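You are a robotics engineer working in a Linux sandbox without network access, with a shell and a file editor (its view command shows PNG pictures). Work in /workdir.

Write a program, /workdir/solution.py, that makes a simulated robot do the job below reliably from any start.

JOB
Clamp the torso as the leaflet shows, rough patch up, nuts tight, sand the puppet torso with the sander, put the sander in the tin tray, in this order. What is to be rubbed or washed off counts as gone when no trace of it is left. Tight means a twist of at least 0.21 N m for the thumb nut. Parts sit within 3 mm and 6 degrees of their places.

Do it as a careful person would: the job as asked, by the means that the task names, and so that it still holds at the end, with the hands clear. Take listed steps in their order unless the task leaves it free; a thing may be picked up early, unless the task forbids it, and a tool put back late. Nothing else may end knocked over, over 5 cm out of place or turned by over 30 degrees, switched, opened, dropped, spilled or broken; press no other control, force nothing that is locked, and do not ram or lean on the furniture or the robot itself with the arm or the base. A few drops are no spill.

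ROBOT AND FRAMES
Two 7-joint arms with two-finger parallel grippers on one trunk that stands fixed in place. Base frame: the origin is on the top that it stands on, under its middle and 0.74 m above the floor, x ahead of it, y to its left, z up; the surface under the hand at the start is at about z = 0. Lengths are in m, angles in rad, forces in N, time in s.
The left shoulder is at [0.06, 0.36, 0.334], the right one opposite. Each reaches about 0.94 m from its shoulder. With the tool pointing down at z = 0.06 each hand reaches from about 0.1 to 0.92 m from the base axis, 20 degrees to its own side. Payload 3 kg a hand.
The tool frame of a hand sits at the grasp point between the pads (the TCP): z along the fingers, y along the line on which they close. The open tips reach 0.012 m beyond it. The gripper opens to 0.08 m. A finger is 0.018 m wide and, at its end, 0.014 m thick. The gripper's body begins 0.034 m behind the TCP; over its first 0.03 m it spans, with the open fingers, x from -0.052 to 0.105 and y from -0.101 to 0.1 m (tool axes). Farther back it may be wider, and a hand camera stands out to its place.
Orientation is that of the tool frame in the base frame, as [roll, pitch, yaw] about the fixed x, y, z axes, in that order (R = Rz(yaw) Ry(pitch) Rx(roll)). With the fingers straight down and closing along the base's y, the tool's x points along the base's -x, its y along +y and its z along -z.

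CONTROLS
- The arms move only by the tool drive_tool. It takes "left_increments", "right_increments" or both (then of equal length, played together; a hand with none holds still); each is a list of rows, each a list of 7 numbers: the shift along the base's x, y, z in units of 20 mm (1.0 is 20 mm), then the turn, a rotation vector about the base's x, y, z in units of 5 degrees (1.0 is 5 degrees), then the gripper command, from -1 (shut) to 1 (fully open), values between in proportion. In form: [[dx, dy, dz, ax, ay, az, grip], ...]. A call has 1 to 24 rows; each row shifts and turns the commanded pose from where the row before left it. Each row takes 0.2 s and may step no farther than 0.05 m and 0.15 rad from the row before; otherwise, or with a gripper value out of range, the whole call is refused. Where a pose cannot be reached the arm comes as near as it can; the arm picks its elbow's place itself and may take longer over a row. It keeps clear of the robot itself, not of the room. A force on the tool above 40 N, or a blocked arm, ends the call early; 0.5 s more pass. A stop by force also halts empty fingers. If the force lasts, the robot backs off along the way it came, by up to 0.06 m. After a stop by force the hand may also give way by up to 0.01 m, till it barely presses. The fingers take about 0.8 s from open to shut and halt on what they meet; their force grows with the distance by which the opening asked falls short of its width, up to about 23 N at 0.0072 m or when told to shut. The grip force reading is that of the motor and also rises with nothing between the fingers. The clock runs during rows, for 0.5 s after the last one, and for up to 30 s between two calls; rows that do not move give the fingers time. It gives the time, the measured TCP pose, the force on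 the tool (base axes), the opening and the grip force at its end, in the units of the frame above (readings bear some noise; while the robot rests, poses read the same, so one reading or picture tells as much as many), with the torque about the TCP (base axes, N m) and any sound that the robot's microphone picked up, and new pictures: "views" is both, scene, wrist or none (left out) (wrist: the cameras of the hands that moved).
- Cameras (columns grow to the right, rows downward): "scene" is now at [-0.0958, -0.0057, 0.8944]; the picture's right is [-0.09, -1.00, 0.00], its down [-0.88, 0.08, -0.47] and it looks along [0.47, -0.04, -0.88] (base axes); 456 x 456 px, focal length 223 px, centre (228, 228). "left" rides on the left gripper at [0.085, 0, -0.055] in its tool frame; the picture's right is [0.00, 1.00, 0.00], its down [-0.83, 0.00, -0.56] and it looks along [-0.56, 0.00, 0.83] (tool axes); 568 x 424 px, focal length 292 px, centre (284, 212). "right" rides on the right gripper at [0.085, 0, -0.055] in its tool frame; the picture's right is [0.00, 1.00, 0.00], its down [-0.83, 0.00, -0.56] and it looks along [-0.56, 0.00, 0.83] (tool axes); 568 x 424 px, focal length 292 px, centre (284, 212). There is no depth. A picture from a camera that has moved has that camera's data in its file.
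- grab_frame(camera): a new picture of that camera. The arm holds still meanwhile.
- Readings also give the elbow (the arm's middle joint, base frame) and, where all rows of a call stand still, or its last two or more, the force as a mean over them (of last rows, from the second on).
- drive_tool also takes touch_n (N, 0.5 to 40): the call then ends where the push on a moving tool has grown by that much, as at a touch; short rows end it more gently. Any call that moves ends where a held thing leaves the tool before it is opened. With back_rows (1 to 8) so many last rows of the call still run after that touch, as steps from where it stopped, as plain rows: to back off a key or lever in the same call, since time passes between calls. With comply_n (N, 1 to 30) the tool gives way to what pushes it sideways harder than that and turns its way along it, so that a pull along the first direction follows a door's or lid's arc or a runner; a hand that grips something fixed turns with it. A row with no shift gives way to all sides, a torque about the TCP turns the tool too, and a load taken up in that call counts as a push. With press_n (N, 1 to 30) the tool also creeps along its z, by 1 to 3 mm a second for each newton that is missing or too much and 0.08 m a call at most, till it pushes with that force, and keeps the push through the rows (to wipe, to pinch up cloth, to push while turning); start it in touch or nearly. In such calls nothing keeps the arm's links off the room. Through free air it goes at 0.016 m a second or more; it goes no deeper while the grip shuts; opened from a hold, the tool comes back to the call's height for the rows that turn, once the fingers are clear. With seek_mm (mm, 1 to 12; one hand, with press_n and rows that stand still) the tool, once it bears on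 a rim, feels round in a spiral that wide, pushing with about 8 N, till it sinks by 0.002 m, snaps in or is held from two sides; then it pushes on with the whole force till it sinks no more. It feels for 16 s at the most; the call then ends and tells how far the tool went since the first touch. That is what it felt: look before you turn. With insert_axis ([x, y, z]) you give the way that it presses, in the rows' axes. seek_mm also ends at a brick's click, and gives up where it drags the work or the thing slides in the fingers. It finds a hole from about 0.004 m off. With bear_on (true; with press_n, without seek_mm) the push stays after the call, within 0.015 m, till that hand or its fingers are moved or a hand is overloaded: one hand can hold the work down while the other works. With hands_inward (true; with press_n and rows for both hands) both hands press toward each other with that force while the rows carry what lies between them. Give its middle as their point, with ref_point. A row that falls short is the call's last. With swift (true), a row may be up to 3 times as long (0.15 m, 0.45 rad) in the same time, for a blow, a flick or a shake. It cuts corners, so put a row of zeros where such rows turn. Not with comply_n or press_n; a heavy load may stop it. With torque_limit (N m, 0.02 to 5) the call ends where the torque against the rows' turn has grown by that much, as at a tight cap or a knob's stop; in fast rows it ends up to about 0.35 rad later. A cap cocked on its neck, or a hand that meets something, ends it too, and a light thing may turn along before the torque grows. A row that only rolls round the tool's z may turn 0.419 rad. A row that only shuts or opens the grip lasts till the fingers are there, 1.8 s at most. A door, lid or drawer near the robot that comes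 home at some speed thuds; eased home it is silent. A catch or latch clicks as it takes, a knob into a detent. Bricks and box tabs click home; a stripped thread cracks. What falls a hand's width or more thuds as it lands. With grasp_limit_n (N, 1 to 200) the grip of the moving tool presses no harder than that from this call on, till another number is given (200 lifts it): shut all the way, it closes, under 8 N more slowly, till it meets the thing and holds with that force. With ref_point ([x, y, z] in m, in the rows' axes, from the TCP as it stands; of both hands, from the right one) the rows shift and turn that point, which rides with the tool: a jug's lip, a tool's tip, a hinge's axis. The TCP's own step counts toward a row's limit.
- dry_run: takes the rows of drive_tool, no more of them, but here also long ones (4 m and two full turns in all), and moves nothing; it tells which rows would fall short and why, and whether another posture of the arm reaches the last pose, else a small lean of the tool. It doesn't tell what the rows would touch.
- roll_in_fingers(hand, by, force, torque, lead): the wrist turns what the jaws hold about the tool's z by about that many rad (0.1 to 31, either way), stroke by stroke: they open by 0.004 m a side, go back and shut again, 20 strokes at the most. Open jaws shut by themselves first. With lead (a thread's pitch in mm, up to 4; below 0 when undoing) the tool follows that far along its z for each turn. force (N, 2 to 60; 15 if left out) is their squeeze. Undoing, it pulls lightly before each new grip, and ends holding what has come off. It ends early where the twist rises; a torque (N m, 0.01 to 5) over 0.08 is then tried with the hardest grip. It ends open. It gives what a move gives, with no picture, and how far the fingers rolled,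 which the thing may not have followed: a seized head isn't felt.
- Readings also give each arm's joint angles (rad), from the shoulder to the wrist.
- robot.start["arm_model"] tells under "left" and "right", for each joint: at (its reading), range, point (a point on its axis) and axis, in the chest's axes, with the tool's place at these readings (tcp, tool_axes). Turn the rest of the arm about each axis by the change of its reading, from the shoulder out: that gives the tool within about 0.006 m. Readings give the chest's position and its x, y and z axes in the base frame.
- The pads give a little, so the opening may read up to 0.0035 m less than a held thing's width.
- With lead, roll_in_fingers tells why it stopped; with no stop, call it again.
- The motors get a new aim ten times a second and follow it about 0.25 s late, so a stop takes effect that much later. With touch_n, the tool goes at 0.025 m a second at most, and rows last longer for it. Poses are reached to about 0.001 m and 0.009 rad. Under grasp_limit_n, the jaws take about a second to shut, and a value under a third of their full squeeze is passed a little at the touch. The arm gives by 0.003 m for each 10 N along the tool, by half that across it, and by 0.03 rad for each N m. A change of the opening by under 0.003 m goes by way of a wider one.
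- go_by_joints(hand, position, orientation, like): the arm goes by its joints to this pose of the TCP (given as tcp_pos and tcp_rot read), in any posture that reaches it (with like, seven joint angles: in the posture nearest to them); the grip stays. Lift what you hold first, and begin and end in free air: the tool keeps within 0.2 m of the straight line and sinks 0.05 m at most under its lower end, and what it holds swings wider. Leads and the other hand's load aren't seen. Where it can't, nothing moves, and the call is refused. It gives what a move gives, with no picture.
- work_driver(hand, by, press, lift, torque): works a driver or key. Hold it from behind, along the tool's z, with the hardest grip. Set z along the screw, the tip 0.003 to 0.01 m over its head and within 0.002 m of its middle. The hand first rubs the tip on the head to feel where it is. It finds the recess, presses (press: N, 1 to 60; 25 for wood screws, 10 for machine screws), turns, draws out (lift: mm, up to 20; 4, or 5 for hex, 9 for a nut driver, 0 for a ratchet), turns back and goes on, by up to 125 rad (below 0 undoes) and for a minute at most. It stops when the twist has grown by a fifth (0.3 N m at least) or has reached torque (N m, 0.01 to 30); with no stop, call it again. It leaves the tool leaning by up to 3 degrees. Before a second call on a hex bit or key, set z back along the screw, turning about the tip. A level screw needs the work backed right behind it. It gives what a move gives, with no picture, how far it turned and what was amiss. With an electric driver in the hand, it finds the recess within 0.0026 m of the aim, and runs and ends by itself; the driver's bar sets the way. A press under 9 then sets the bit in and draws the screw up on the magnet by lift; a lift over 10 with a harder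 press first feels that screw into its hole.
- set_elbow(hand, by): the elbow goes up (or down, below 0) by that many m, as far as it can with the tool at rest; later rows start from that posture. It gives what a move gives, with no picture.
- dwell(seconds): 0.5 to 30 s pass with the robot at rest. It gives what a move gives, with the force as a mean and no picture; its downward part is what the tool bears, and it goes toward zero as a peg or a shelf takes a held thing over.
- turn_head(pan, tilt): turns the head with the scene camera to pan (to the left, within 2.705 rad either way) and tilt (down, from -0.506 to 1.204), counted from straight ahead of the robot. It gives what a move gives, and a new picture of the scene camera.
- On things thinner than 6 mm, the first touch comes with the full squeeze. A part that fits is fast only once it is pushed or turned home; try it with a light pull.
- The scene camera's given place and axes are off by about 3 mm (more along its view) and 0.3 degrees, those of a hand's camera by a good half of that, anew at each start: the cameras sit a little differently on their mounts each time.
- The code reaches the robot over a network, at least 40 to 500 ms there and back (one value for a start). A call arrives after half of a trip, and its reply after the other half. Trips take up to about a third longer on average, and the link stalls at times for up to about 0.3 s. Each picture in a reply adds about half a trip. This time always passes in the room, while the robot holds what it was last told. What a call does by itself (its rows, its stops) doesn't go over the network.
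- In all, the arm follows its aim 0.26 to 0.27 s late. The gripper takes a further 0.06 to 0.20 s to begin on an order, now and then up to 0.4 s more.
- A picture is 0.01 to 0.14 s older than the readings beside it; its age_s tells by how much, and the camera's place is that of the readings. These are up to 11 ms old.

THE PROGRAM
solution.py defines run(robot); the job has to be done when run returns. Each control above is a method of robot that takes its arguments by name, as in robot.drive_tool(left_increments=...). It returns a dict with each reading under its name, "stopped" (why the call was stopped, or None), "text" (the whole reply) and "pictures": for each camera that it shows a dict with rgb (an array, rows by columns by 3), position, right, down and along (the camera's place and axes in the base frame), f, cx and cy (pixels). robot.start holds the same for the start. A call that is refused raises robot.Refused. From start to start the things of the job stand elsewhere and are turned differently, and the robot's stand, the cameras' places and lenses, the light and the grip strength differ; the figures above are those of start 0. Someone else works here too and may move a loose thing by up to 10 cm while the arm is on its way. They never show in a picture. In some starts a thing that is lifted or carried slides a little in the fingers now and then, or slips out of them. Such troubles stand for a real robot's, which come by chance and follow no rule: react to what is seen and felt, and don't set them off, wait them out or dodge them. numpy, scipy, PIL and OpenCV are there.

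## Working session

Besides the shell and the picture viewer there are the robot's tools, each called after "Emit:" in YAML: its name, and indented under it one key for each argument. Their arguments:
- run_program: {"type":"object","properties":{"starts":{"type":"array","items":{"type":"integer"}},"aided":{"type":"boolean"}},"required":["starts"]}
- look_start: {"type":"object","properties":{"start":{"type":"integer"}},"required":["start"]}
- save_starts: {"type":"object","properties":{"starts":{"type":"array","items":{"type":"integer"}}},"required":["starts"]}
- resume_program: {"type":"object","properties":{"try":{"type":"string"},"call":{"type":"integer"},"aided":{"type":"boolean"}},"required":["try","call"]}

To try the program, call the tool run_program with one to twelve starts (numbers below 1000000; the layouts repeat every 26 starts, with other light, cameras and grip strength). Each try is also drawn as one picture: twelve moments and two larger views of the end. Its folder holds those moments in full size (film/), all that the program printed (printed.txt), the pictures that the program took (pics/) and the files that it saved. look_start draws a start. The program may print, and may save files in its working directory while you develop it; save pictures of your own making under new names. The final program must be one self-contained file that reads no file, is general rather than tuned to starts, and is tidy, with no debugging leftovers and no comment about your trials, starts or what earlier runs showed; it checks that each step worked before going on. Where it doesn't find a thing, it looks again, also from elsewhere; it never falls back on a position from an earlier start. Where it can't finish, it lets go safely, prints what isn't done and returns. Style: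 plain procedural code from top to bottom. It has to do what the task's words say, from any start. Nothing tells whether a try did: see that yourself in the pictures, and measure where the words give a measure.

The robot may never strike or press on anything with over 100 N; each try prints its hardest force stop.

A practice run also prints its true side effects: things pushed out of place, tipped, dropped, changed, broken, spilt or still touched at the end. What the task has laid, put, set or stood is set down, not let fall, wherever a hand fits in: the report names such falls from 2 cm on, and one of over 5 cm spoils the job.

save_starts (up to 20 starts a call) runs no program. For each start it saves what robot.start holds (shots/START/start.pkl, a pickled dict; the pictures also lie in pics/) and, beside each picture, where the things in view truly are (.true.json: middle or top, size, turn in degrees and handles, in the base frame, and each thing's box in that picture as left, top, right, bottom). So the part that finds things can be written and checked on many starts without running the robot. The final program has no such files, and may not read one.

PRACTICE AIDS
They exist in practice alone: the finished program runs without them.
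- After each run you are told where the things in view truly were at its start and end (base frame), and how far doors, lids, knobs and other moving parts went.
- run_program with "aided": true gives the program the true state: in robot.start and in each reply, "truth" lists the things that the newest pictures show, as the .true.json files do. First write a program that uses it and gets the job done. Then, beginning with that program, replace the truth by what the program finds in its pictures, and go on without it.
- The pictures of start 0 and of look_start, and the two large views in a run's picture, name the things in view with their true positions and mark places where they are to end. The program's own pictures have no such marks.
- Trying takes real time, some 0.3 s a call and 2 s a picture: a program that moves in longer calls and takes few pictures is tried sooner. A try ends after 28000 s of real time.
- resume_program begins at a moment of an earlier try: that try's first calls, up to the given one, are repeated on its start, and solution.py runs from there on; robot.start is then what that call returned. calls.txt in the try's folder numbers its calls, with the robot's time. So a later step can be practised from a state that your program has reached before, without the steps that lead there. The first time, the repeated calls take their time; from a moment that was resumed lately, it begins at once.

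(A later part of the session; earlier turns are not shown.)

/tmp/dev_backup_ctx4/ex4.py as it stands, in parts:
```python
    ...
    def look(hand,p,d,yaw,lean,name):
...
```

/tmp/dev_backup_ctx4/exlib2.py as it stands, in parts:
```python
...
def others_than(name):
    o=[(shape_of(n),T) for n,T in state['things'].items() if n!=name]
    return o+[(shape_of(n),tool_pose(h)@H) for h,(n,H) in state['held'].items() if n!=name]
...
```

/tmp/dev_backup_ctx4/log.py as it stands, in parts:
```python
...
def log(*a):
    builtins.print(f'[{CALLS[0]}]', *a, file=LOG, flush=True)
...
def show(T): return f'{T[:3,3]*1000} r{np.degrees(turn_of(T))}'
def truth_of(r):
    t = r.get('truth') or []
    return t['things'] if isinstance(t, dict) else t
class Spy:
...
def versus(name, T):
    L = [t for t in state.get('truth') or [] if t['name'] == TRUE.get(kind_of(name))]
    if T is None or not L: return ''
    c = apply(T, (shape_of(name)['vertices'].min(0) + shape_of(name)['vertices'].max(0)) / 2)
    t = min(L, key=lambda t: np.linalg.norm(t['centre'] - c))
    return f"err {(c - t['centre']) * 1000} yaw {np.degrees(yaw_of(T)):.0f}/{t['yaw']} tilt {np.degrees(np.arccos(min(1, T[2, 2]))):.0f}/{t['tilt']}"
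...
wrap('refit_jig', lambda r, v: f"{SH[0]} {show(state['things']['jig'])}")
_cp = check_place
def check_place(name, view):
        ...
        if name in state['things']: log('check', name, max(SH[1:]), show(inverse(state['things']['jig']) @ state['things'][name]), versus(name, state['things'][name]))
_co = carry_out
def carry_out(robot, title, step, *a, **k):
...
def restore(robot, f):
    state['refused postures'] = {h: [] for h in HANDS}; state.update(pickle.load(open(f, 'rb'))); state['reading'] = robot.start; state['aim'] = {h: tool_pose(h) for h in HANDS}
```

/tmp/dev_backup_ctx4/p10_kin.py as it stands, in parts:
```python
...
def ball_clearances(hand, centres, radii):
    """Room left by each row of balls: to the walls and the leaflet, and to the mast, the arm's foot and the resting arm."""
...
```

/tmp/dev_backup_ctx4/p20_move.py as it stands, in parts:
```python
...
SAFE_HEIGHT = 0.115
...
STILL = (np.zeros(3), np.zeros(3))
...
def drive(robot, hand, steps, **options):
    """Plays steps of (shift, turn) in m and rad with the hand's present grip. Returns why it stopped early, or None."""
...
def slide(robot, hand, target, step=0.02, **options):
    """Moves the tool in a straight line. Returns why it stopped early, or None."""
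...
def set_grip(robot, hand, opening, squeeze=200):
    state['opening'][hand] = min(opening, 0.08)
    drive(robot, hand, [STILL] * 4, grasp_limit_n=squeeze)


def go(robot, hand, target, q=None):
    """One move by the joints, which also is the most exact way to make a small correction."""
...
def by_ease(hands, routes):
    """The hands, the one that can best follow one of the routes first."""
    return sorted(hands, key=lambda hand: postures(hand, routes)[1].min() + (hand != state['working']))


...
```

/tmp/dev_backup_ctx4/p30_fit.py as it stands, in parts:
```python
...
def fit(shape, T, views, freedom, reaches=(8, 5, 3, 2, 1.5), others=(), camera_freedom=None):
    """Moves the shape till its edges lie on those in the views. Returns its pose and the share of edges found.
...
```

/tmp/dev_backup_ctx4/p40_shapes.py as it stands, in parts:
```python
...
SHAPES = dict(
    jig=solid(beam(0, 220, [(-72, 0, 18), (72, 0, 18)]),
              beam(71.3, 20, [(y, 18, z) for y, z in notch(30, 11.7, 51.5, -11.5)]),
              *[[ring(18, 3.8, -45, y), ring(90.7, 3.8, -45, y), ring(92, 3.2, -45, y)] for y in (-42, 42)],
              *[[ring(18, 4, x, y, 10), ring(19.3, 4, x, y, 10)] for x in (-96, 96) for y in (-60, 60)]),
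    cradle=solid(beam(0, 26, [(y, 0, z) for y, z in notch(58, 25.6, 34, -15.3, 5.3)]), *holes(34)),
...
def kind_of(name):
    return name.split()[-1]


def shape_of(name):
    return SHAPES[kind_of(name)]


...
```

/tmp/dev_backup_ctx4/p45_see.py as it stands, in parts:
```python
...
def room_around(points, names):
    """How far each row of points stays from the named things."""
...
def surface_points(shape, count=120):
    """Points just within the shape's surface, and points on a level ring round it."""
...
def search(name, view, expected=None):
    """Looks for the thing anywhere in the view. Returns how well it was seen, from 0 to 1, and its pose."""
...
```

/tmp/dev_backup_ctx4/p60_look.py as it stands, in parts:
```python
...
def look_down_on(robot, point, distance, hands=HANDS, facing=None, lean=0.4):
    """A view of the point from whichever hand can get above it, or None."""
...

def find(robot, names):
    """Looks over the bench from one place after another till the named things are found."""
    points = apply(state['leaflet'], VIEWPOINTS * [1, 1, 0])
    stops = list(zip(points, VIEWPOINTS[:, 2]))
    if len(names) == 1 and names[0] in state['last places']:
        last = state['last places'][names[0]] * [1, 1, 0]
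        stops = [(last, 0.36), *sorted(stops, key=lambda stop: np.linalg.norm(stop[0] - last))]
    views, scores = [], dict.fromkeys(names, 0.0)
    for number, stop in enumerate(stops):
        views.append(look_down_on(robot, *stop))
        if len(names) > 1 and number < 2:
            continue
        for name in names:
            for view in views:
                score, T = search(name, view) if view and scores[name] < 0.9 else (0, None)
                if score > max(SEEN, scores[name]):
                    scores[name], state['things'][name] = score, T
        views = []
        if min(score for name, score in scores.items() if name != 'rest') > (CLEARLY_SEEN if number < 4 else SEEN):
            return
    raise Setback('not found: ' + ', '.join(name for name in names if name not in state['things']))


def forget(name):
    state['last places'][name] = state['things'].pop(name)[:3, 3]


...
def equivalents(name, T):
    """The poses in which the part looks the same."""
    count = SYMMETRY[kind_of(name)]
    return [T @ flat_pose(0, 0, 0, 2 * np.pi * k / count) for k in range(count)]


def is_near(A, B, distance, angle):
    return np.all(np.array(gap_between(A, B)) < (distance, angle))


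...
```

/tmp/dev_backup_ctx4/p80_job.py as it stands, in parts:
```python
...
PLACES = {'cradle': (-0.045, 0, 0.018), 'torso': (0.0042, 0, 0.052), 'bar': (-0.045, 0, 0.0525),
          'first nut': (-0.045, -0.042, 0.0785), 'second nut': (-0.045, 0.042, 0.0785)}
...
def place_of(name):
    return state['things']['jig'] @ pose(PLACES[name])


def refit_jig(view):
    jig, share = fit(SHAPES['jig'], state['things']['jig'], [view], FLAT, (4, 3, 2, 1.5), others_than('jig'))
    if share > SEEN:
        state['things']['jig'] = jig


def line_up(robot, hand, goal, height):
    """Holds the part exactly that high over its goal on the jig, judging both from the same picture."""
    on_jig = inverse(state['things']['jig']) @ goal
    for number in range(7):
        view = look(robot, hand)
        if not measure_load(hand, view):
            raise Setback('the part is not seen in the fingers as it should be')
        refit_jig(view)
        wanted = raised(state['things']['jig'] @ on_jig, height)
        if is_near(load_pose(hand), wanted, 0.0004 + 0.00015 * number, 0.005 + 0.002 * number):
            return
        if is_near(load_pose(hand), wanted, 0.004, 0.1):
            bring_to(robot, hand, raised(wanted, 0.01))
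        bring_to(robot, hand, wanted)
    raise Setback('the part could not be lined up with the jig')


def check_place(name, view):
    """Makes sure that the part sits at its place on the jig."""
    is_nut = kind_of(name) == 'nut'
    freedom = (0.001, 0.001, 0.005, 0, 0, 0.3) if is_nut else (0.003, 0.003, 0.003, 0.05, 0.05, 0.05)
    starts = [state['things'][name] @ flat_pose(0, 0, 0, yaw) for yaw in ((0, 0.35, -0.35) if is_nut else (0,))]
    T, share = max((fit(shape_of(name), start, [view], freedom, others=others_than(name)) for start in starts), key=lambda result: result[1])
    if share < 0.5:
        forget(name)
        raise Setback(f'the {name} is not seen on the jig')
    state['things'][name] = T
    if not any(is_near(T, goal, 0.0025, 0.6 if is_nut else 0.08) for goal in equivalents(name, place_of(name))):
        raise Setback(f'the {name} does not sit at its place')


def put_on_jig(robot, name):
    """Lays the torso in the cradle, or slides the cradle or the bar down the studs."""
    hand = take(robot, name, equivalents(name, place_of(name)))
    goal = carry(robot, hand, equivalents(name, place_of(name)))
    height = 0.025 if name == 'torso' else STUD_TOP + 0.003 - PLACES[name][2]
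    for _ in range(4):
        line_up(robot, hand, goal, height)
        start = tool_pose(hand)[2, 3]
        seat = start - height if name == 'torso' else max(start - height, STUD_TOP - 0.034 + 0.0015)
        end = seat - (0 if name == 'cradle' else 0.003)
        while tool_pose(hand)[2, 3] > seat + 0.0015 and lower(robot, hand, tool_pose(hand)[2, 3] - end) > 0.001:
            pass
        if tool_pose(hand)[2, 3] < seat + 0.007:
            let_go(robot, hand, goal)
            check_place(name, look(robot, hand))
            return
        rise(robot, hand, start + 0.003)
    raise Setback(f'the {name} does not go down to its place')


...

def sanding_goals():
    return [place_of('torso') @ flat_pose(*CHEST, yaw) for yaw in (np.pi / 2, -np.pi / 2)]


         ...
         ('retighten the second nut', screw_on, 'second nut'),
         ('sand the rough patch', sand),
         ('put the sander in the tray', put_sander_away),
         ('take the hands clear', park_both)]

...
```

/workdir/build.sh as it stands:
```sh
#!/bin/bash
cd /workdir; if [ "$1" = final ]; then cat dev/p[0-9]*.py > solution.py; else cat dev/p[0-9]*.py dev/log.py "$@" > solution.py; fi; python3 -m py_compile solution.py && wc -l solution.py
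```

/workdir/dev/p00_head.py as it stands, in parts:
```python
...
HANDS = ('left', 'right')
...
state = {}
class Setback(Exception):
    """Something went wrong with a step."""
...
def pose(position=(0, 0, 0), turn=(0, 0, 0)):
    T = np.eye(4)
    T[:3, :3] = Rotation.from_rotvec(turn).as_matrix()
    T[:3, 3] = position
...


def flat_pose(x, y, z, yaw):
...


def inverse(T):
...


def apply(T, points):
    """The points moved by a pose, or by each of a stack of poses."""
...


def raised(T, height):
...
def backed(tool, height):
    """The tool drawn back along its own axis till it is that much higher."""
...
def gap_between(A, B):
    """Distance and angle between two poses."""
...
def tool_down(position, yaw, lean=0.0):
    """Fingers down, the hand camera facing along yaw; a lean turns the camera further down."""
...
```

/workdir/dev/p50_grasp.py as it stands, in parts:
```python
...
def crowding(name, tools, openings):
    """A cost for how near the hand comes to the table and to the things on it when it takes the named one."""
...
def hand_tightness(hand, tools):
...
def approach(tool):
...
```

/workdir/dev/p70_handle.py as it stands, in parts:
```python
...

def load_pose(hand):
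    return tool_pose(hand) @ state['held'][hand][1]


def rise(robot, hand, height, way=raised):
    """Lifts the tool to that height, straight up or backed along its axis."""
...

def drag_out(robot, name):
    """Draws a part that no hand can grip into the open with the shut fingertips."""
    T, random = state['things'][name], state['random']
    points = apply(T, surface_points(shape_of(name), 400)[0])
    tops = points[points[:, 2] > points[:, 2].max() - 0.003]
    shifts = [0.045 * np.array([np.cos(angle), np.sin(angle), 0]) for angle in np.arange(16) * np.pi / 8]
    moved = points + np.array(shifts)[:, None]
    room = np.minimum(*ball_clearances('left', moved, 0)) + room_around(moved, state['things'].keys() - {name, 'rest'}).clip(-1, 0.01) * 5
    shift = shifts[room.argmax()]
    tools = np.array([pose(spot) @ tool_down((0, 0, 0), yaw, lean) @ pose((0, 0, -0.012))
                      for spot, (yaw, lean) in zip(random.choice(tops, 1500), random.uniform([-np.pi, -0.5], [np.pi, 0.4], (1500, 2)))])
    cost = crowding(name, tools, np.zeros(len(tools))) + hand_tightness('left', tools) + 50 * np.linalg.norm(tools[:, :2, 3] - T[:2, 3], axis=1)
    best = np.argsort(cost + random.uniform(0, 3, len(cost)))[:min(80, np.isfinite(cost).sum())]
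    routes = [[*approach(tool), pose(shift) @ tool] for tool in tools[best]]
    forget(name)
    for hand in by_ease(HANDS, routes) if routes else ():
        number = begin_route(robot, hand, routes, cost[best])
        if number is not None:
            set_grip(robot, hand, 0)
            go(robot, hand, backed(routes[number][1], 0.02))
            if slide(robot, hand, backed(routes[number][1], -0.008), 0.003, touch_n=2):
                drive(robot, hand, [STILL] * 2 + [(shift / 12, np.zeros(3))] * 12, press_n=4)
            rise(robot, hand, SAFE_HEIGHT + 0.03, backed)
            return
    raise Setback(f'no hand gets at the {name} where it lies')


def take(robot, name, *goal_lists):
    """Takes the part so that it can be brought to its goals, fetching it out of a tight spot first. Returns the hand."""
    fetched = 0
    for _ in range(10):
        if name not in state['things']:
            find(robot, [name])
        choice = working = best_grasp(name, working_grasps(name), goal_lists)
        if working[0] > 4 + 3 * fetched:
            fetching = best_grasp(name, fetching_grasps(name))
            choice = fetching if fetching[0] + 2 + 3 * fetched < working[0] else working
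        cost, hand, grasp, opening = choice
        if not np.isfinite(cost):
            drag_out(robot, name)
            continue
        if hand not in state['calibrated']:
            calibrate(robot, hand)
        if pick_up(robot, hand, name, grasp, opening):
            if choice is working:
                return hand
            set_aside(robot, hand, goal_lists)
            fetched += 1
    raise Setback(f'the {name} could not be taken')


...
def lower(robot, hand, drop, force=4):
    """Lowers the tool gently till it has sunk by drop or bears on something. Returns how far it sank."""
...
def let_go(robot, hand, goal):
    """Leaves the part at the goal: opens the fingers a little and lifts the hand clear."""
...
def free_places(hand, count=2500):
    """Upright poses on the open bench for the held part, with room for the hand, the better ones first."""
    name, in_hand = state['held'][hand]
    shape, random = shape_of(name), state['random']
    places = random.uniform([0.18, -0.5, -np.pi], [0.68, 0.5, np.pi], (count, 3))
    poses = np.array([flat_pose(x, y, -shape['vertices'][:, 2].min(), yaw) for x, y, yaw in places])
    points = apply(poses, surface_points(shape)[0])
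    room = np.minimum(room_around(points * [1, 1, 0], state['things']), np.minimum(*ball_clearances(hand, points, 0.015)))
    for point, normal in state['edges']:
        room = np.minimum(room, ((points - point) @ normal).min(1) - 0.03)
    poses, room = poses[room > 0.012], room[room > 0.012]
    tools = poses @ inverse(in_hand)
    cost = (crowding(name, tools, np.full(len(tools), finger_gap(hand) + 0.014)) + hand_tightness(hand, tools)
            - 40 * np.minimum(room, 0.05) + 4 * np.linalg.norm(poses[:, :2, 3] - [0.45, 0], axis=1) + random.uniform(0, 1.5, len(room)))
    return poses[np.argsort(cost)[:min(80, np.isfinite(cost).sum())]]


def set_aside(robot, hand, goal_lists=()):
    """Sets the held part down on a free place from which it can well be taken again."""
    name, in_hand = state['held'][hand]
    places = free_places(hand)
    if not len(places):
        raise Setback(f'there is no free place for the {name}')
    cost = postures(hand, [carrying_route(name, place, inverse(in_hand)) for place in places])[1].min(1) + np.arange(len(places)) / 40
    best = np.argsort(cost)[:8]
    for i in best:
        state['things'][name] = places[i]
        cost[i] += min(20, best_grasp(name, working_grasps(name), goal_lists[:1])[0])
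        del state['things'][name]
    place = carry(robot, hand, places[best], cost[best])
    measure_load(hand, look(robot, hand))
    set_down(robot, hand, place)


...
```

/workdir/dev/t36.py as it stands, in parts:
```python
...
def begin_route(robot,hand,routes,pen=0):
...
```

```bash
cd /workdir && cat > dev/sub.py <<'EOF'
def sub(f, *pairs):
    s=open(f).read()
    for a,b in pairs:
        assert s.count(a)==1, (f,a,s.count(a))
        s=s.replace(a,b)
    open(f,'w').write(s)
def between(f, start, end, new):
    s=open(f).read(); a=s.index(start); b=s.index(end, a)
    open(f,'w').write(s[:a]+new+s[b:])
EOF
python3 - <<'EOF'
exec(open('dev/sub.py').read())
between('dev/p70_handle.py','def drag_out(','def take(robot','''def drag_out(robot, name):
    """Draws a part that no hand can grip towards the open bench with the shut fingertips."""
    T, random = state['things'][name], state['random']
    points = apply(T, surface_points(shape_of(name), 400)[0])
    shifts = np.array([0.045 * np.array([np.cos(angle), np.sin(angle), 0]) for angle in np.arange(16) * np.pi / 8])
    moved = points + shifts[:, None]
    room = np.minimum(*ball_clearances('left', moved, 0)) + 5 * np.minimum(0.01, room_around(moved, state['things'].keys() - {name, 'rest'}))
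    shift = shifts[np.argmax(room - 0.4 * np.linalg.norm(T[:2, 3] + shifts[:, :2] - OPEN_BENCH, axis=1))]
    spots = random.choice(points[points[:, 2] > points[:, 2].max() - 0.003], 1500)
    tools = np.array([tool_down(spot, random.uniform(-np.pi, np.pi), random.uniform(-0.5, 0.4)) @ pose((0, 0, -0.012)) for spot in spots])
    cost = crowding(name, tools, np.zeros(len(tools))) + hand_tightness('left', tools) + 50 * np.linalg.norm(spots - T[:3, 3], axis=1)
    best = np.argsort(cost + random.uniform(0, 3, len(cost)))[:80]
    routes = [[*approach(tool), pose(shift) @ tool] for tool in tools[best]]
    forget(name)
    for hand in by_ease(HANDS, routes):
        number = begin_route(robot, hand, routes, cost[best])
        if number is not None:
            set_grip(robot, hand, 0)
            go(robot, hand, backed(routes[number][1], 0.02))
            if slide(robot, hand, backed(routes[number][1], -0.008), 0.003, touch_n=2):
                drive(robot, hand, [STILL] * 2 + [(shift / 12, np.zeros(3))] * 12, press_n=4)
            rise(robot, hand, SAFE_HEIGHT + 0.03, backed)
            return
    raise Setback(f'no hand gets at the {name} where it lies')


''')
sub('dev/p70_handle.py',("def load_pose(hand):","OPEN_BENCH = (0.45, 0)\n\n\ndef load_pose(hand):"),("- [0.45, 0], axis=1)","- OPEN_BENCH, axis=1)"))
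sub('dev/p60_look.py',
 ("def find(robot, names):\n    \"\"\"Looks over the bench from one place after another till the named things are found.\"\"\"",
  "def find(robot, names, expected=None):\n    \"\"\"Looks over the bench from one place after another till the named things are found, also trying the expected pose.\"\"\""),
 ("search(name, view) if view","search(name, view, expected) if view"))
between('dev/p80_job.py','def check_place(','def put_on_jig(','''def sits_at_place(name):
    angle = 0.6 if kind_of(name) == 'nut' else 0.1
    return any(is_near(state['things'][name], goal, 0.003, angle) for goal in equivalents(name, place_of(name)))


def check_place(name, view):
    """Makes sure that the part sits at its place on the jig."""
    refit_jig(view)
    is_nut = kind_of(name) == 'nut'
    freedom = (0.001, 0.001, 0.005, 0, 0, 0.3) if is_nut else (0.003, 0.003, 0.003, 0.05, 0.05, 0.05)
    starts = [state['things'][name] @ flat_pose(0, 0, 0, yaw) for yaw in ((0, 0.35, -0.35) if is_nut else (0,))]
    T, share = max((fit(shape_of(name), start, [view], freedom, others=others_than(name)) for start in starts), key=lambda result: result[1])
    if share < 0.5:
        forget(name)
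        raise Setback(f'the {name} is not seen on the jig')
    state['things'][name] = T
    if not sits_at_place(name):
        raise Setback(f'the {name} does not sit at its place')


''')
sub('dev/p80_job.py',
 ('''    hand = take(robot, name, equivalents(name, place_of(name)))
''','''    if name not in state['things']:
        find(robot, [name], place_of(name))
    if np.linalg.norm((state['things'][name] - place_of(name))[:3, 3]) < 0.008:
        check_place(name, look_at_jig(robot))
        return
    hand = take(robot, name, equivalents(name, place_of(name)))
'''),
 ('''        find(robot, [name])
    if np.linalg.norm((state['things'][name] - place_of(name))[:2, 3]) > 0.005:''','''        find(robot, [name], raised(place_of(name), 0.003))
    if np.linalg.norm((state['things'][name] - place_of(name))[:2, 3]) > 0.005:'''),
 ('''def line_up(''','''def look_at_jig(robot):
    view = look_down_on(robot, apply(state['things']['jig'], (-0.01, 0, 0.05)), 0.25, state['calibrated'] or HANDS)
    if view is None:
        raise Setback('no hand gets a view of the jig')
    return view


def line_up('''),
 ('''def sanding_goals():''','''def centre_torso(robot):
    """The torso has some play along its axis. Checks that it has not crept, or nudges it back with the shut fingertips."""
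    for _ in range(4):
        view = look_at_jig(robot)
        refit_jig(view)
        hand, place = view['camera'], place_of('torso')
        T, share = fit(SHAPES['torso'], place, [view], (0.003, 0.001, 0.001, 0.02, 0.02, 0.02), others=others_than('torso'))
        if share < 0.5:
            raise Setback('the torso is not seen in the clamp')
        state['things']['torso'], crept = T, (inverse(place) @ T)[0, 3]
        if abs(crept) < 0.002:
            return
        routes = [[place @ tool_down((np.sign(crept) * x, 0, z), yaw) for x, z in ((0.102, 0.09), (0.102, 0.016), (0.091, 0.016))]
                  for yaw in (np.pi / 2, -np.pi / 2)]
        number = begin_route(robot, hand, routes)
        if number is not None:
            set_grip(robot, hand, 0)
            if lower(robot, hand, 0.074) > 0.07:
                go(robot, hand, routes[number][2])
                go(robot, hand, routes[number][1])
            rise(robot, hand, SAFE_HEIGHT + 0.03)
    raise Setback('the torso does not sit at its place')


def sanding_goals():'''),
 ("""         ('sand the rough patch', sand),
         ('put the sander in the tray', put_sander_away),
""","""         ('check the torso in the clamp', centre_torso),
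         ('sand the rough patch', sand),
         ('put the sander in the tray', put_sander_away),
         ('check the torso again', centre_torso),
"""))
EOF
grep -n "8\b" dev/p80_job.py | head -5
```

```text
6:PLACES = {'cradle': (-0.045, 0, 0.018), 'torso': (0.0042, 0, 0.052), 'bar': (-0.045, 0, 0.0525),
72:    if np.linalg.norm((state['things'][name] - place_of(name))[:3, 3]) < 0.008:
105:            drive(robot, hand, [(np.zeros(3), -0.15 * UP)] * 8, press_n=3, torque_limit=0.15)
108:        rise(robot, hand, tool_pose(hand)[2, 3] + 0.008)
136:    set_grip(robot, hand, 0.048)
```

```bash
cd /workdir && python3 - <<'EOF'
exec(open('dev/sub.py').read())
between('dev/p80_job.py','def sits_at_place(','def put_on_jig(','''def is_in_place(name, view):
    """Whether the view shows the part at its place on the jig."""
    refit_jig(view)
    is_nut = kind_of(name) == 'nut'
    freedom = (0.001, 0.001, 0.005, 0, 0, 0.3) if is_nut else (0.003, 0.003, 0.003, 0.05, 0.05, 0.05)
    starts = [state['things'][name] @ flat_pose(0, 0, 0, yaw) for yaw in ((0, 0.35, -0.35) if is_nut else (0,))]
    T, share = max((fit(shape_of(name), start, [view], freedom, others=others_than(name)) for start in starts), key=lambda result: result[1])
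    if share < 0.5:
        forget(name)
        return False
    state['things'][name] = T
    return any(is_near(T, goal, 0.003, 0.6 if is_nut else 0.1) for goal in equivalents(name, place_of(name)))


''')
sub('dev/p80_job.py',
 ('''    if np.linalg.norm((state['things'][name] - place_of(name))[:3, 3]) < 0.008:
        check_place(name, look_at_jig(robot))
        return
''','''    if gap_between(state['things'][name], place_of(name))[0] < 0.008 and is_in_place(name, look_at_jig(robot)):
        return
'''),
 ('''            let_go(robot, hand, goal)
            check_place(name, look(robot, hand))
            return
''','''            let_go(robot, hand, goal)
            if not is_in_place(name, look(robot, hand)):
                raise Setback(f'the {name} is not seen at its place')
            return
'''),
 ('''            check_place(name, look(robot, hand))
            return
        roll''','''            if not is_in_place(name, look(robot, hand)):
                raise Setback(f'the {name} is not seen at its place')
            return
        roll'''))
s=open('dev/log.py').read()
a=s.index('_cp = check_place'); b=s.index('_co = carry_out')
s=s[:a]+'''_cp = is_in_place
def is_in_place(name, view):
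    del SH[1:]; r = _cp(name, view)
    if name in state['things']: log('check', name, r, SH[1], max(SH[2:]), show(inverse(state['things']['jig']) @ state['things'][name]), versus(name, state['things'][name]))
    return r
_ct = centre_torso
def centre_torso(robot):
    _ct(robot); log('centred', SH[0], show(inverse(state['things']['jig']) @ state['things']['torso']), versus('torso', state['things']['torso']))
'''+s[b:]
s+='''
STEPS = [(t, globals()[f.__name__], *a) for t, f, *a in STEPS]
'''
open('dev/log.py','w').write(s)
EOF
cat > dev/r9.py <<'EOF'
def run(robot):
    robot = Spy(robot)
    restore(robot, '/workdir/runs/042_start0/state472.pk'); hand = 'right'; state['opening'][hand] = 0.048
    P = builtins.print
    J = state['things']['jig']
    def tor(): return [round(apply(inverse(J), x['centre'])[0] * 1000, 1) for x in truth_of(state['reading']) if x['name'] in ('puppet torso',)]
    try:
        centre_torso(robot); P(tor())
        for x in (0.0082, 0.0002, 0.0042):
            PLACES['torso'] = (x, 0, 0.052)
            try: centre_torso(robot)
            except Setback as e: P(e)
            P(x, tor())
            PLACES['torso'] = (0.0042, 0, 0.052); centre_torso(robot); P('back', tor())
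        T = state['things']['sander']; drag_out(robot, 'sander'); find(robot, ['sander']); P(show(T), show(state['things']['sander']))
        for n in ('first nut', 'bar'):
            forget(n); find(robot, [n], place_of(n)); P(n, show(inverse(J) @ state['things'][n]))
        put_on_jig(robot, 'bar')
    except Exception: P(traceback.format_exc())
EOF
./build.sh dev/r9.py
```

```text
1628 solution.py
```

Emit:
resume_program:
  try: "042_start0"
  call: 472
  aided: true

```text
start 0: the program ran to its end; ended at 942 s after 119 calls; force stops 0; side effects: none; picture: runs/048_start0/film.png
truly, at the start (base frame, m): waist cradle middle [0.262, 0.109, 0.017], turned -71.0 degrees; puppet torso middle [0.419, 0.271, 0.031], turned -96.0 degrees; clamp bar middle [0.151, -0.12, 0.013], turned 132.0 degrees; thumb nut middle [0.195, 0.037, 0.009], turned -43.0 degrees; thumb nut middle [0.197, -0.289, 0.009], turned 11.0 degrees; sander middle [0.24, -0.214, 0.016], turned 145.0 degrees; jig tray top [0.386, -0.406, 0.004], turned -67.0 degrees; leaflet middle [0.623, -0.128, 0.133], turned -98.0 degrees; tin tray middle [0.386, -0.406, 0.009], turned -67.0 degrees; torso rest middle [0.419, 0.272, 0.014], turned -96.0 degrees
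truly, at the end (base frame, m): waist cradle middle [0.357, -0.011, 0.035], turned -100.0 degrees; puppet torso middle [0.349, -0.06, 0.052], turned -99.0 degrees; clamp bar middle [0.357, -0.011, 0.065], turned 81.0 degrees; thumb nut middle [0.315, -0.004, 0.086], turned -101.0 degrees; thumb nut middle [0.398, -0.017, 0.086], turned -158.0 degrees; sander middle [0.252, -0.215, 0.016], turned 145.0 degrees; leaflet middle [0.623, -0.128, 0.133], turned -98.0 degrees; torso rest middle [0.419, 0.272, 0.014], turned -96.0 degrees; tin tray middle [0.386, -0.406, 0.009], turned -67.0 degrees
[np.float64(4.4)]
0.0082 [np.float64(7.5)]
back [np.float64(3.4)]
0.0002 [np.float64(0.5)]
back [np.float64(4.4)]
0.0042 [np.float64(4.4)]
back [np.float64(4.4)]
[ 239.5 -212.3    0. ] r[  0.    0.  -34.9] [ 253.3 -215.6    0. ] r[  0.    0.  144.8]
first nut [-45.5  74.9   0. ] r[  0.    0.  -27.6]
bar [-45.   -0.9  52.5] r[ 0.   0.  -0.1]
```

```bash
cd /workdir && grep -n "press_n" -B6 -A32 runs/048_start0/log.txt | cut -c1-190; grep centred runs/048_start0/log.txt
```

```text
51-[65] v011 right
52-[65] refit_jig 0.91 [350. -55.   0.] r[ -0.   -0.  -99.5]
53-[65] centred 0.97 [ 4.7 -0.2 52.1] r[ 0.1 -0.1 -0.1] err [0.1 0.4 0.1] yaw -100/-99.0 tilt 0/0
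54-[67]   drive r  [ 290.5 -144.8  166.9] F [-0.3  0.1 -0.1] gap 0.0  
55-[68]   go_by r  [ 269.8 -183.8   61.1] F [0.7 1.  0.3] gap 0.0  UNLIKE [ 0.2  0.1  0.5  2.8 -0.3  0.6 -0.1] [ 0.6 -0.2  0.2  2.7 -0.1  1.  -0.2]
56-[69]   drive r {'touch_n': 2} [ 267.6 -189.9   45.5] F [ 1.4 -0.3  1.7] gap 0.0 stopped in row 9 (right hand): TOUCH 
57:[70]   drive r {'press_n': 4} [ 312.8 -191.    40.7] F [-1.7 -0.5  2.4] gap 0.0  
58-[71]   drive r  [ 332.5 -154.1  145.6] F [-0.1 -0.2 -0.2] gap 0.0  
59-[75] v012 right
60-[75] search sander 1.0 [ 253.3 -215.6    0. ] r[  0.    0.  144.8] 
61-[79] v013 right
62-[79] search first nut 0.67 [430.9 -22.8   0. ] r[  -0.    -0.  -126.9] err [ 32.9  -5.8 -77.5] yaw -127/-158.0 tilt 0/0
63-[82] v014 right
64-[82] search first nut 0.59 [438.2  -2.4   0. ] r[  -0.   -0. -128.] err [ 40.2  14.6 -77.5] yaw -128/-158.0 tilt 0/0
65-[86] v015 right
66-[86] search first nut 0.57 [287.9 -16.5   0. ] r[  0.    0.  -27.1] err [-27.1 -12.5 -77.5] yaw -27/-101.0 tilt 0/0
67-[89] v016 right
68-[89] search first nut 0.4 [315.   -4.3  78.5] r[ 0.   0.  83.5] err [ 0.  -0.3  1. ] yaw 84/-101.0 tilt 0/0
69-[95] v017 right
70-[95] search first nut 0.62 [281.3 -60.6   0. ] r[  -0.   -0. -130.] err [-33.7 -56.6 -77.5] yaw -130/-101.0 tilt 0/0
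71-[99] v018 right
72-[99] search bar 0.66 [356.9 -10.8  52.5] r[ 0.   0.  80.5] err [-0.1  0.2  0.5] yaw 81/81.0 tilt 0/0
73-[102] v019 right
74-[102] search bar 0.68 [356.9 -10.5  52.5] r[  -0.   -0. -100.] err [-0.1  0.5  0.5] yaw -100/81.0 tilt 0/0
75-[107] v020 right
76-[107] search bar 0.73 [357.2 -11.3  52.5] r[ -0.   -0.  -99.4] err [ 0.2 -0.3  0.5] yaw -99/81.0 tilt 0/0
77-[110] v021 right
78-[110] search bar 0.33 [357.6 -10.5  52.5] r[ -0.   -0.  -99.5] err [0.6 0.5 0.5] yaw -99/81.0 tilt 0/0
79-[115] v022 right
80-[115] search bar 0.75 [356.  -11.1  52.5] r[ -0.   -0.  -99.3] err [-1.  -0.1  0.5] yaw -99/81.0 tilt 0/0
81-[119] v023 right
82-[119] refit_jig 0.88 [349.4 -54.9   0. ] r[ -0.   -0.  -99.4]
83-[119] check bar True 0.88 0.68 [-44.7   0.   52.6] r[-0.3  0.1 -0.2] err [-0.2  0.1  0.7] yaw -100/81.0 tilt 0/0
[3] centred 0.98 [ 4.8  0.1 52.3] r[ 0.1 -0.1 -0.1] err [0.5 0.2 0.3] yaw -100/-99.0 tilt 0/0
[16] centred 0.97 [ 8.   0.2 51.7] r[ 0.1 -0.  -0.1] err [ 0.7 -0.2 -0.3] yaw -100/-99.0 tilt 0/0
[31] centred 0.94 [ 4.2  0.  52. ] r[ 0.1 -0.1 -0. ] err [ 0.3 -0.4  0. ] yaw -100/-99.0 tilt 0/0
[46] centred 0.98 [ 1.1 -0.1 52.2] r[0.2 0.1 0.1] err [ 0.5 -0.   0.2] yaw -99/-99.0 tilt 0/0
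[59] centred 0.97 [ 4.7 -0.2 52.1] r[ 0.1 -0.1 -0.1] err [0.1 0.4 0.1] yaw -100/-99.0 tilt 0/0
[62] centred 0.97 [ 4.7 -0.2 52.2] r[ 0.1 -0.  -0.1] err [0.1 0.4 0.2] yaw -100/-99.0 tilt 0/0
[65] centred 0.97 [ 4.7 -0.2 52.1] r[ 0.1 -0.1 -0.1] err [0.1 0.4 0.1] yaw -100/-99.0 tilt 0/0
```

```bash
cd /workdir && python3 - <<'EOF'
exec(open('dev/sub.py').read())
sub('dev/p60_look.py',
 ("def find(robot, names, expected=None):\n    \"\"\"Looks over the bench from one place after another till the named things are found, also trying the expected pose.\"\"\"",
 "def find(robot, names):\n    \"\"\"Looks over the bench from one place after another till the named things are found.\"\"\""),
 ("search(name, view, expected) if view","search(name, view) if view"))
sub('dev/p80_job.py',
 ('''    if name not in state['things']:
        find(robot, [name], place_of(name))
    if gap_between(state['things'][name], place_of(name))[0] < 0.008 and is_in_place(name, look_at_jig(robot)):
        return
''','''    if is_on_jig(robot, name):
        return
'''),
 ('''def put_on_jig(''','''def is_on_jig(robot, name):
    """Whether the part is at its place already; looks there only if that is about where it was last."""
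    last = state['things'][name][:3, 3] if name in state['things'] else state['last places'].get(name)
    if last is None or np.linalg.norm((last - place_of(name)[:3, 3])[:2]) > 0.045:
        return False
    state['things'].setdefault(name, place_of(name))
    return is_in_place(name, look_at_jig(robot))


def put_on_jig('''),
 ('''    if name not in state['things']:
        find(robot, [name], raised(place_of(name), 0.003))
    if np.linalg.norm((state['things'][name] - place_of(name))[:2, 3]) > 0.005:''','''    if name not in state['things']:
        is_on_jig(robot, name)
    if name not in state['things'] or np.linalg.norm((state['things'][name] - place_of(name))[:2, 3]) > 0.005:'''),
 ('''            forget(name)
            raise Setback(f'the {name} is not on its stud')''','''            del state['things'][name]
            state['last places'].pop(name, None)
            raise Setback(f'the {name} is not on its stud')'''))
EOF
cat > dev/r9.py <<'EOF'
def run(robot):
    robot = Spy(robot)
    restore(robot, '/workdir/runs/042_start0/state14.pk')
    P = builtins.print
    try:
        for n in ('bar', 'second nut', 'cradle', 'first nut'):
            T = state['things'][n]; drag_out(robot, n); find(robot, [n]); P(n, show(T), show(state['things'][n]))
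        hand = take(robot, 'torso', equivalents('torso', place_of('torso'))); set_aside(robot, hand); n = 'torso'
        T = state['things'][n]; drag_out(robot, n); find(robot, [n]); P(n, show(T), show(state['things'][n]))
    except Exception: P(traceback.format_exc())
EOF
ls runs/042_start0/*.pk; ./build.sh dev/r9.py
```

```text
runs/042_start0/state0.pk
runs/042_start0/state111.pk
runs/042_start0/state150.pk
runs/042_start0/state16.pk
runs/042_start0/state270.pk
runs/042_start0/state417.pk
runs/042_start0/state445.pk
runs/042_start0/state472.pk
runs/042_start0/state557.pk
runs/042_start0/state567.pk
runs/042_start0/state64.pk
1627 solution.py
```

```bash
cd /workdir && sed -i 's/state14.pk/state16.pk/' dev/r9.py && ./build.sh dev/r9.py
```

```text
1627 solution.py
```

Emit:
resume_program:
  try: "042_start0"
  call: 16
  aided: true

```text
start 0: the program ran to its end; ended at 231 s after 98 calls; force stops 0; side effects: none; picture: runs/049_start0/film.png
truly, at the start (base frame, m): waist cradle middle [0.262, 0.109, 0.017], turned -71.0 degrees; puppet torso middle [0.419, 0.271, 0.031], turned -96.0 degrees; clamp bar middle [0.151, -0.12, 0.013], turned 132.0 degrees; thumb nut middle [0.195, 0.037, 0.009], turned -43.0 degrees; thumb nut middle [0.197, -0.289, 0.009], turned 11.0 degrees; sander middle [0.24, -0.214, 0.016], turned 145.0 degrees; jig tray top [0.386, -0.406, 0.004], turned -67.0 degrees; leaflet middle [0.623, -0.128, 0.133], turned -98.0 degrees; tin tray middle [0.386, -0.406, 0.009], turned -67.0 degrees; torso rest middle [0.419, 0.272, 0.014], turned -96.0 degrees
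truly, at the end (base frame, m): waist cradle middle [0.301, 0.11, 0.017], turned -71.0 degrees; puppet torso middle [0.556, 0.273, 0.023], turned -89.0 degrees; clamp bar middle [0.19, -0.104, 0.013], turned 132.0 degrees; thumb nut middle [0.196, 0.038, 0.009], turned -42.0 degrees; thumb nut middle [0.184, -0.291, 0.009], turned 7.0 degrees; sander middle [0.24, -0.214, 0.016], turned 145.0 degrees; jig tray top [0.386, -0.406, 0.004], turned -67.0 degrees; torso rest middle [0.419, 0.272, 0.014], turned -96.0 degrees; leaflet middle [0.623, -0.128, 0.133], turned -98.0 degrees
bar [ 150.  -118.5    0. ] r[  0.    0.  131.5] [ 190.  -103.2    0. ] r[  0.   0. -48.]
second nut [ 196.2 -289.5    0. ] r[  0.   0. 100.] [ 184.6 -292.5    0. ] r[  0.    0.  -81.8]
cradle [261.9 109.1   0. ] r[  0.    0.  108.6] [301.6 108.1   0. ] r[  0.    0.  -71.3]
first nut [194.7  37.5   0. ] r[  0.    0.  -12.8] [196.4  35.8   0. ] r[  0.    0.  -14.9]
torso [554.  257.5  23.4] r[  0.    0.  -88.7] [554.4 274.4  24.3] r[ -4.1  -3.2 -88.6]
```

```bash
cd /workdir && grep -n "press_n" -B2 -A1 runs/049_start0/log.txt | cut -c1-150
```

```text
2-[5]   go_by l  [ 157.2 -122.6   56.6] F [ 0.6 -0.2 -0.3] gap 0.0  
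3-[6]   drive l {'touch_n': 2} [ 152.1 -122.3   40.1] F [-0.1  0.   1.1] gap 0.0 stopped in row 8 (left hand): TOUCH 
4:[7]   drive l {'press_n': 4} [ 193.8 -107.2   40. ] F [-2.3 -1.   5.7] gap 0.0  
5-[8]   drive l  [ 220.7 -102.3  141.9] F [0.3 0.1 0.5] gap 0.0  
--
9-[17]   go_by l  [ 219.7 -277.9   46.9] F [ 0.2 -0.6 -0.5] gap 0.0  
10-[18]   drive l {'touch_n': 2} [ 210.9 -279.2   28.6] F [ 0.2  0.1 -0.2] gap 0.0 stopped in row 9 (left hand): TOUCH 
11:[19]   drive l {'press_n': 4} [ 244.7 -283.1   15.1] F [-7.4 -0.6  4.9] gap 0.0  
12-[20]   drive l  [ 312.  -264.8  142.6] F [ 0.4  0.8 -0.2] gap 0.0  
--
16-[35]   go_by r  [241.7  93.3  64.7] F [ 0.3  0.2 -0.4] gap 0.2  
17-[36]   drive r {'touch_n': 2} [242.8  90.5  47.3] F [-0.3  0.7  1.2] gap 0.2 stopped in row 8 (right hand): TOUCH 
18:[37]   drive r {'press_n': 4} [287.5  90.4  47.3] F [-1.2  0.9  3.6] gap 0.2  
19-[38]   drive r  [290.5 104.9 144.9] F [ 0.5 -0.3 -0.4] gap 0.2  
--
23-[45]   go_by r  [205.1  34.6  49.3] F [ 0.5 -0.7  0.4] gap 0.2  
24-[46]   drive r {'touch_n': 2} [200.1  34.6  31.6] F [-0.3  0.3  0.8] gap 0.2 stopped in row 9 (right hand): TOUCH 
25:[47]   drive r {'press_n': 4} [241.4  34.9  17.1] F [-0.3  1.4  0.1] gap 0.2  
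26-[48]   drive r  [283.2  35.2 145.8] F [-0.4 -0.2 -0.4] gap 0.2  
--
60-[91]   go_by l  [560.1 248.1  77. ] F [ 0.4 -0.6  0.2] gap 0.1  
61-[92]   drive l {'touch_n': 2} [561.6 251.   60.4] F [ 0.  -0.8 -0.1] gap 0.1 stopped in row 8 (left hand): TOUCH 
62:[93]   drive l {'press_n': 4} [561.2 297.1  53.7] F [-0.2  0.5 -0.1] gap 0.1  
63-[94]   drive l  [558.6 285.8 146. ] F [ 0.1 -0.7 -0.5] gap 0.1  
```

```bash
cd /workdir && ./build.sh
```

```text
1617 solution.py
```

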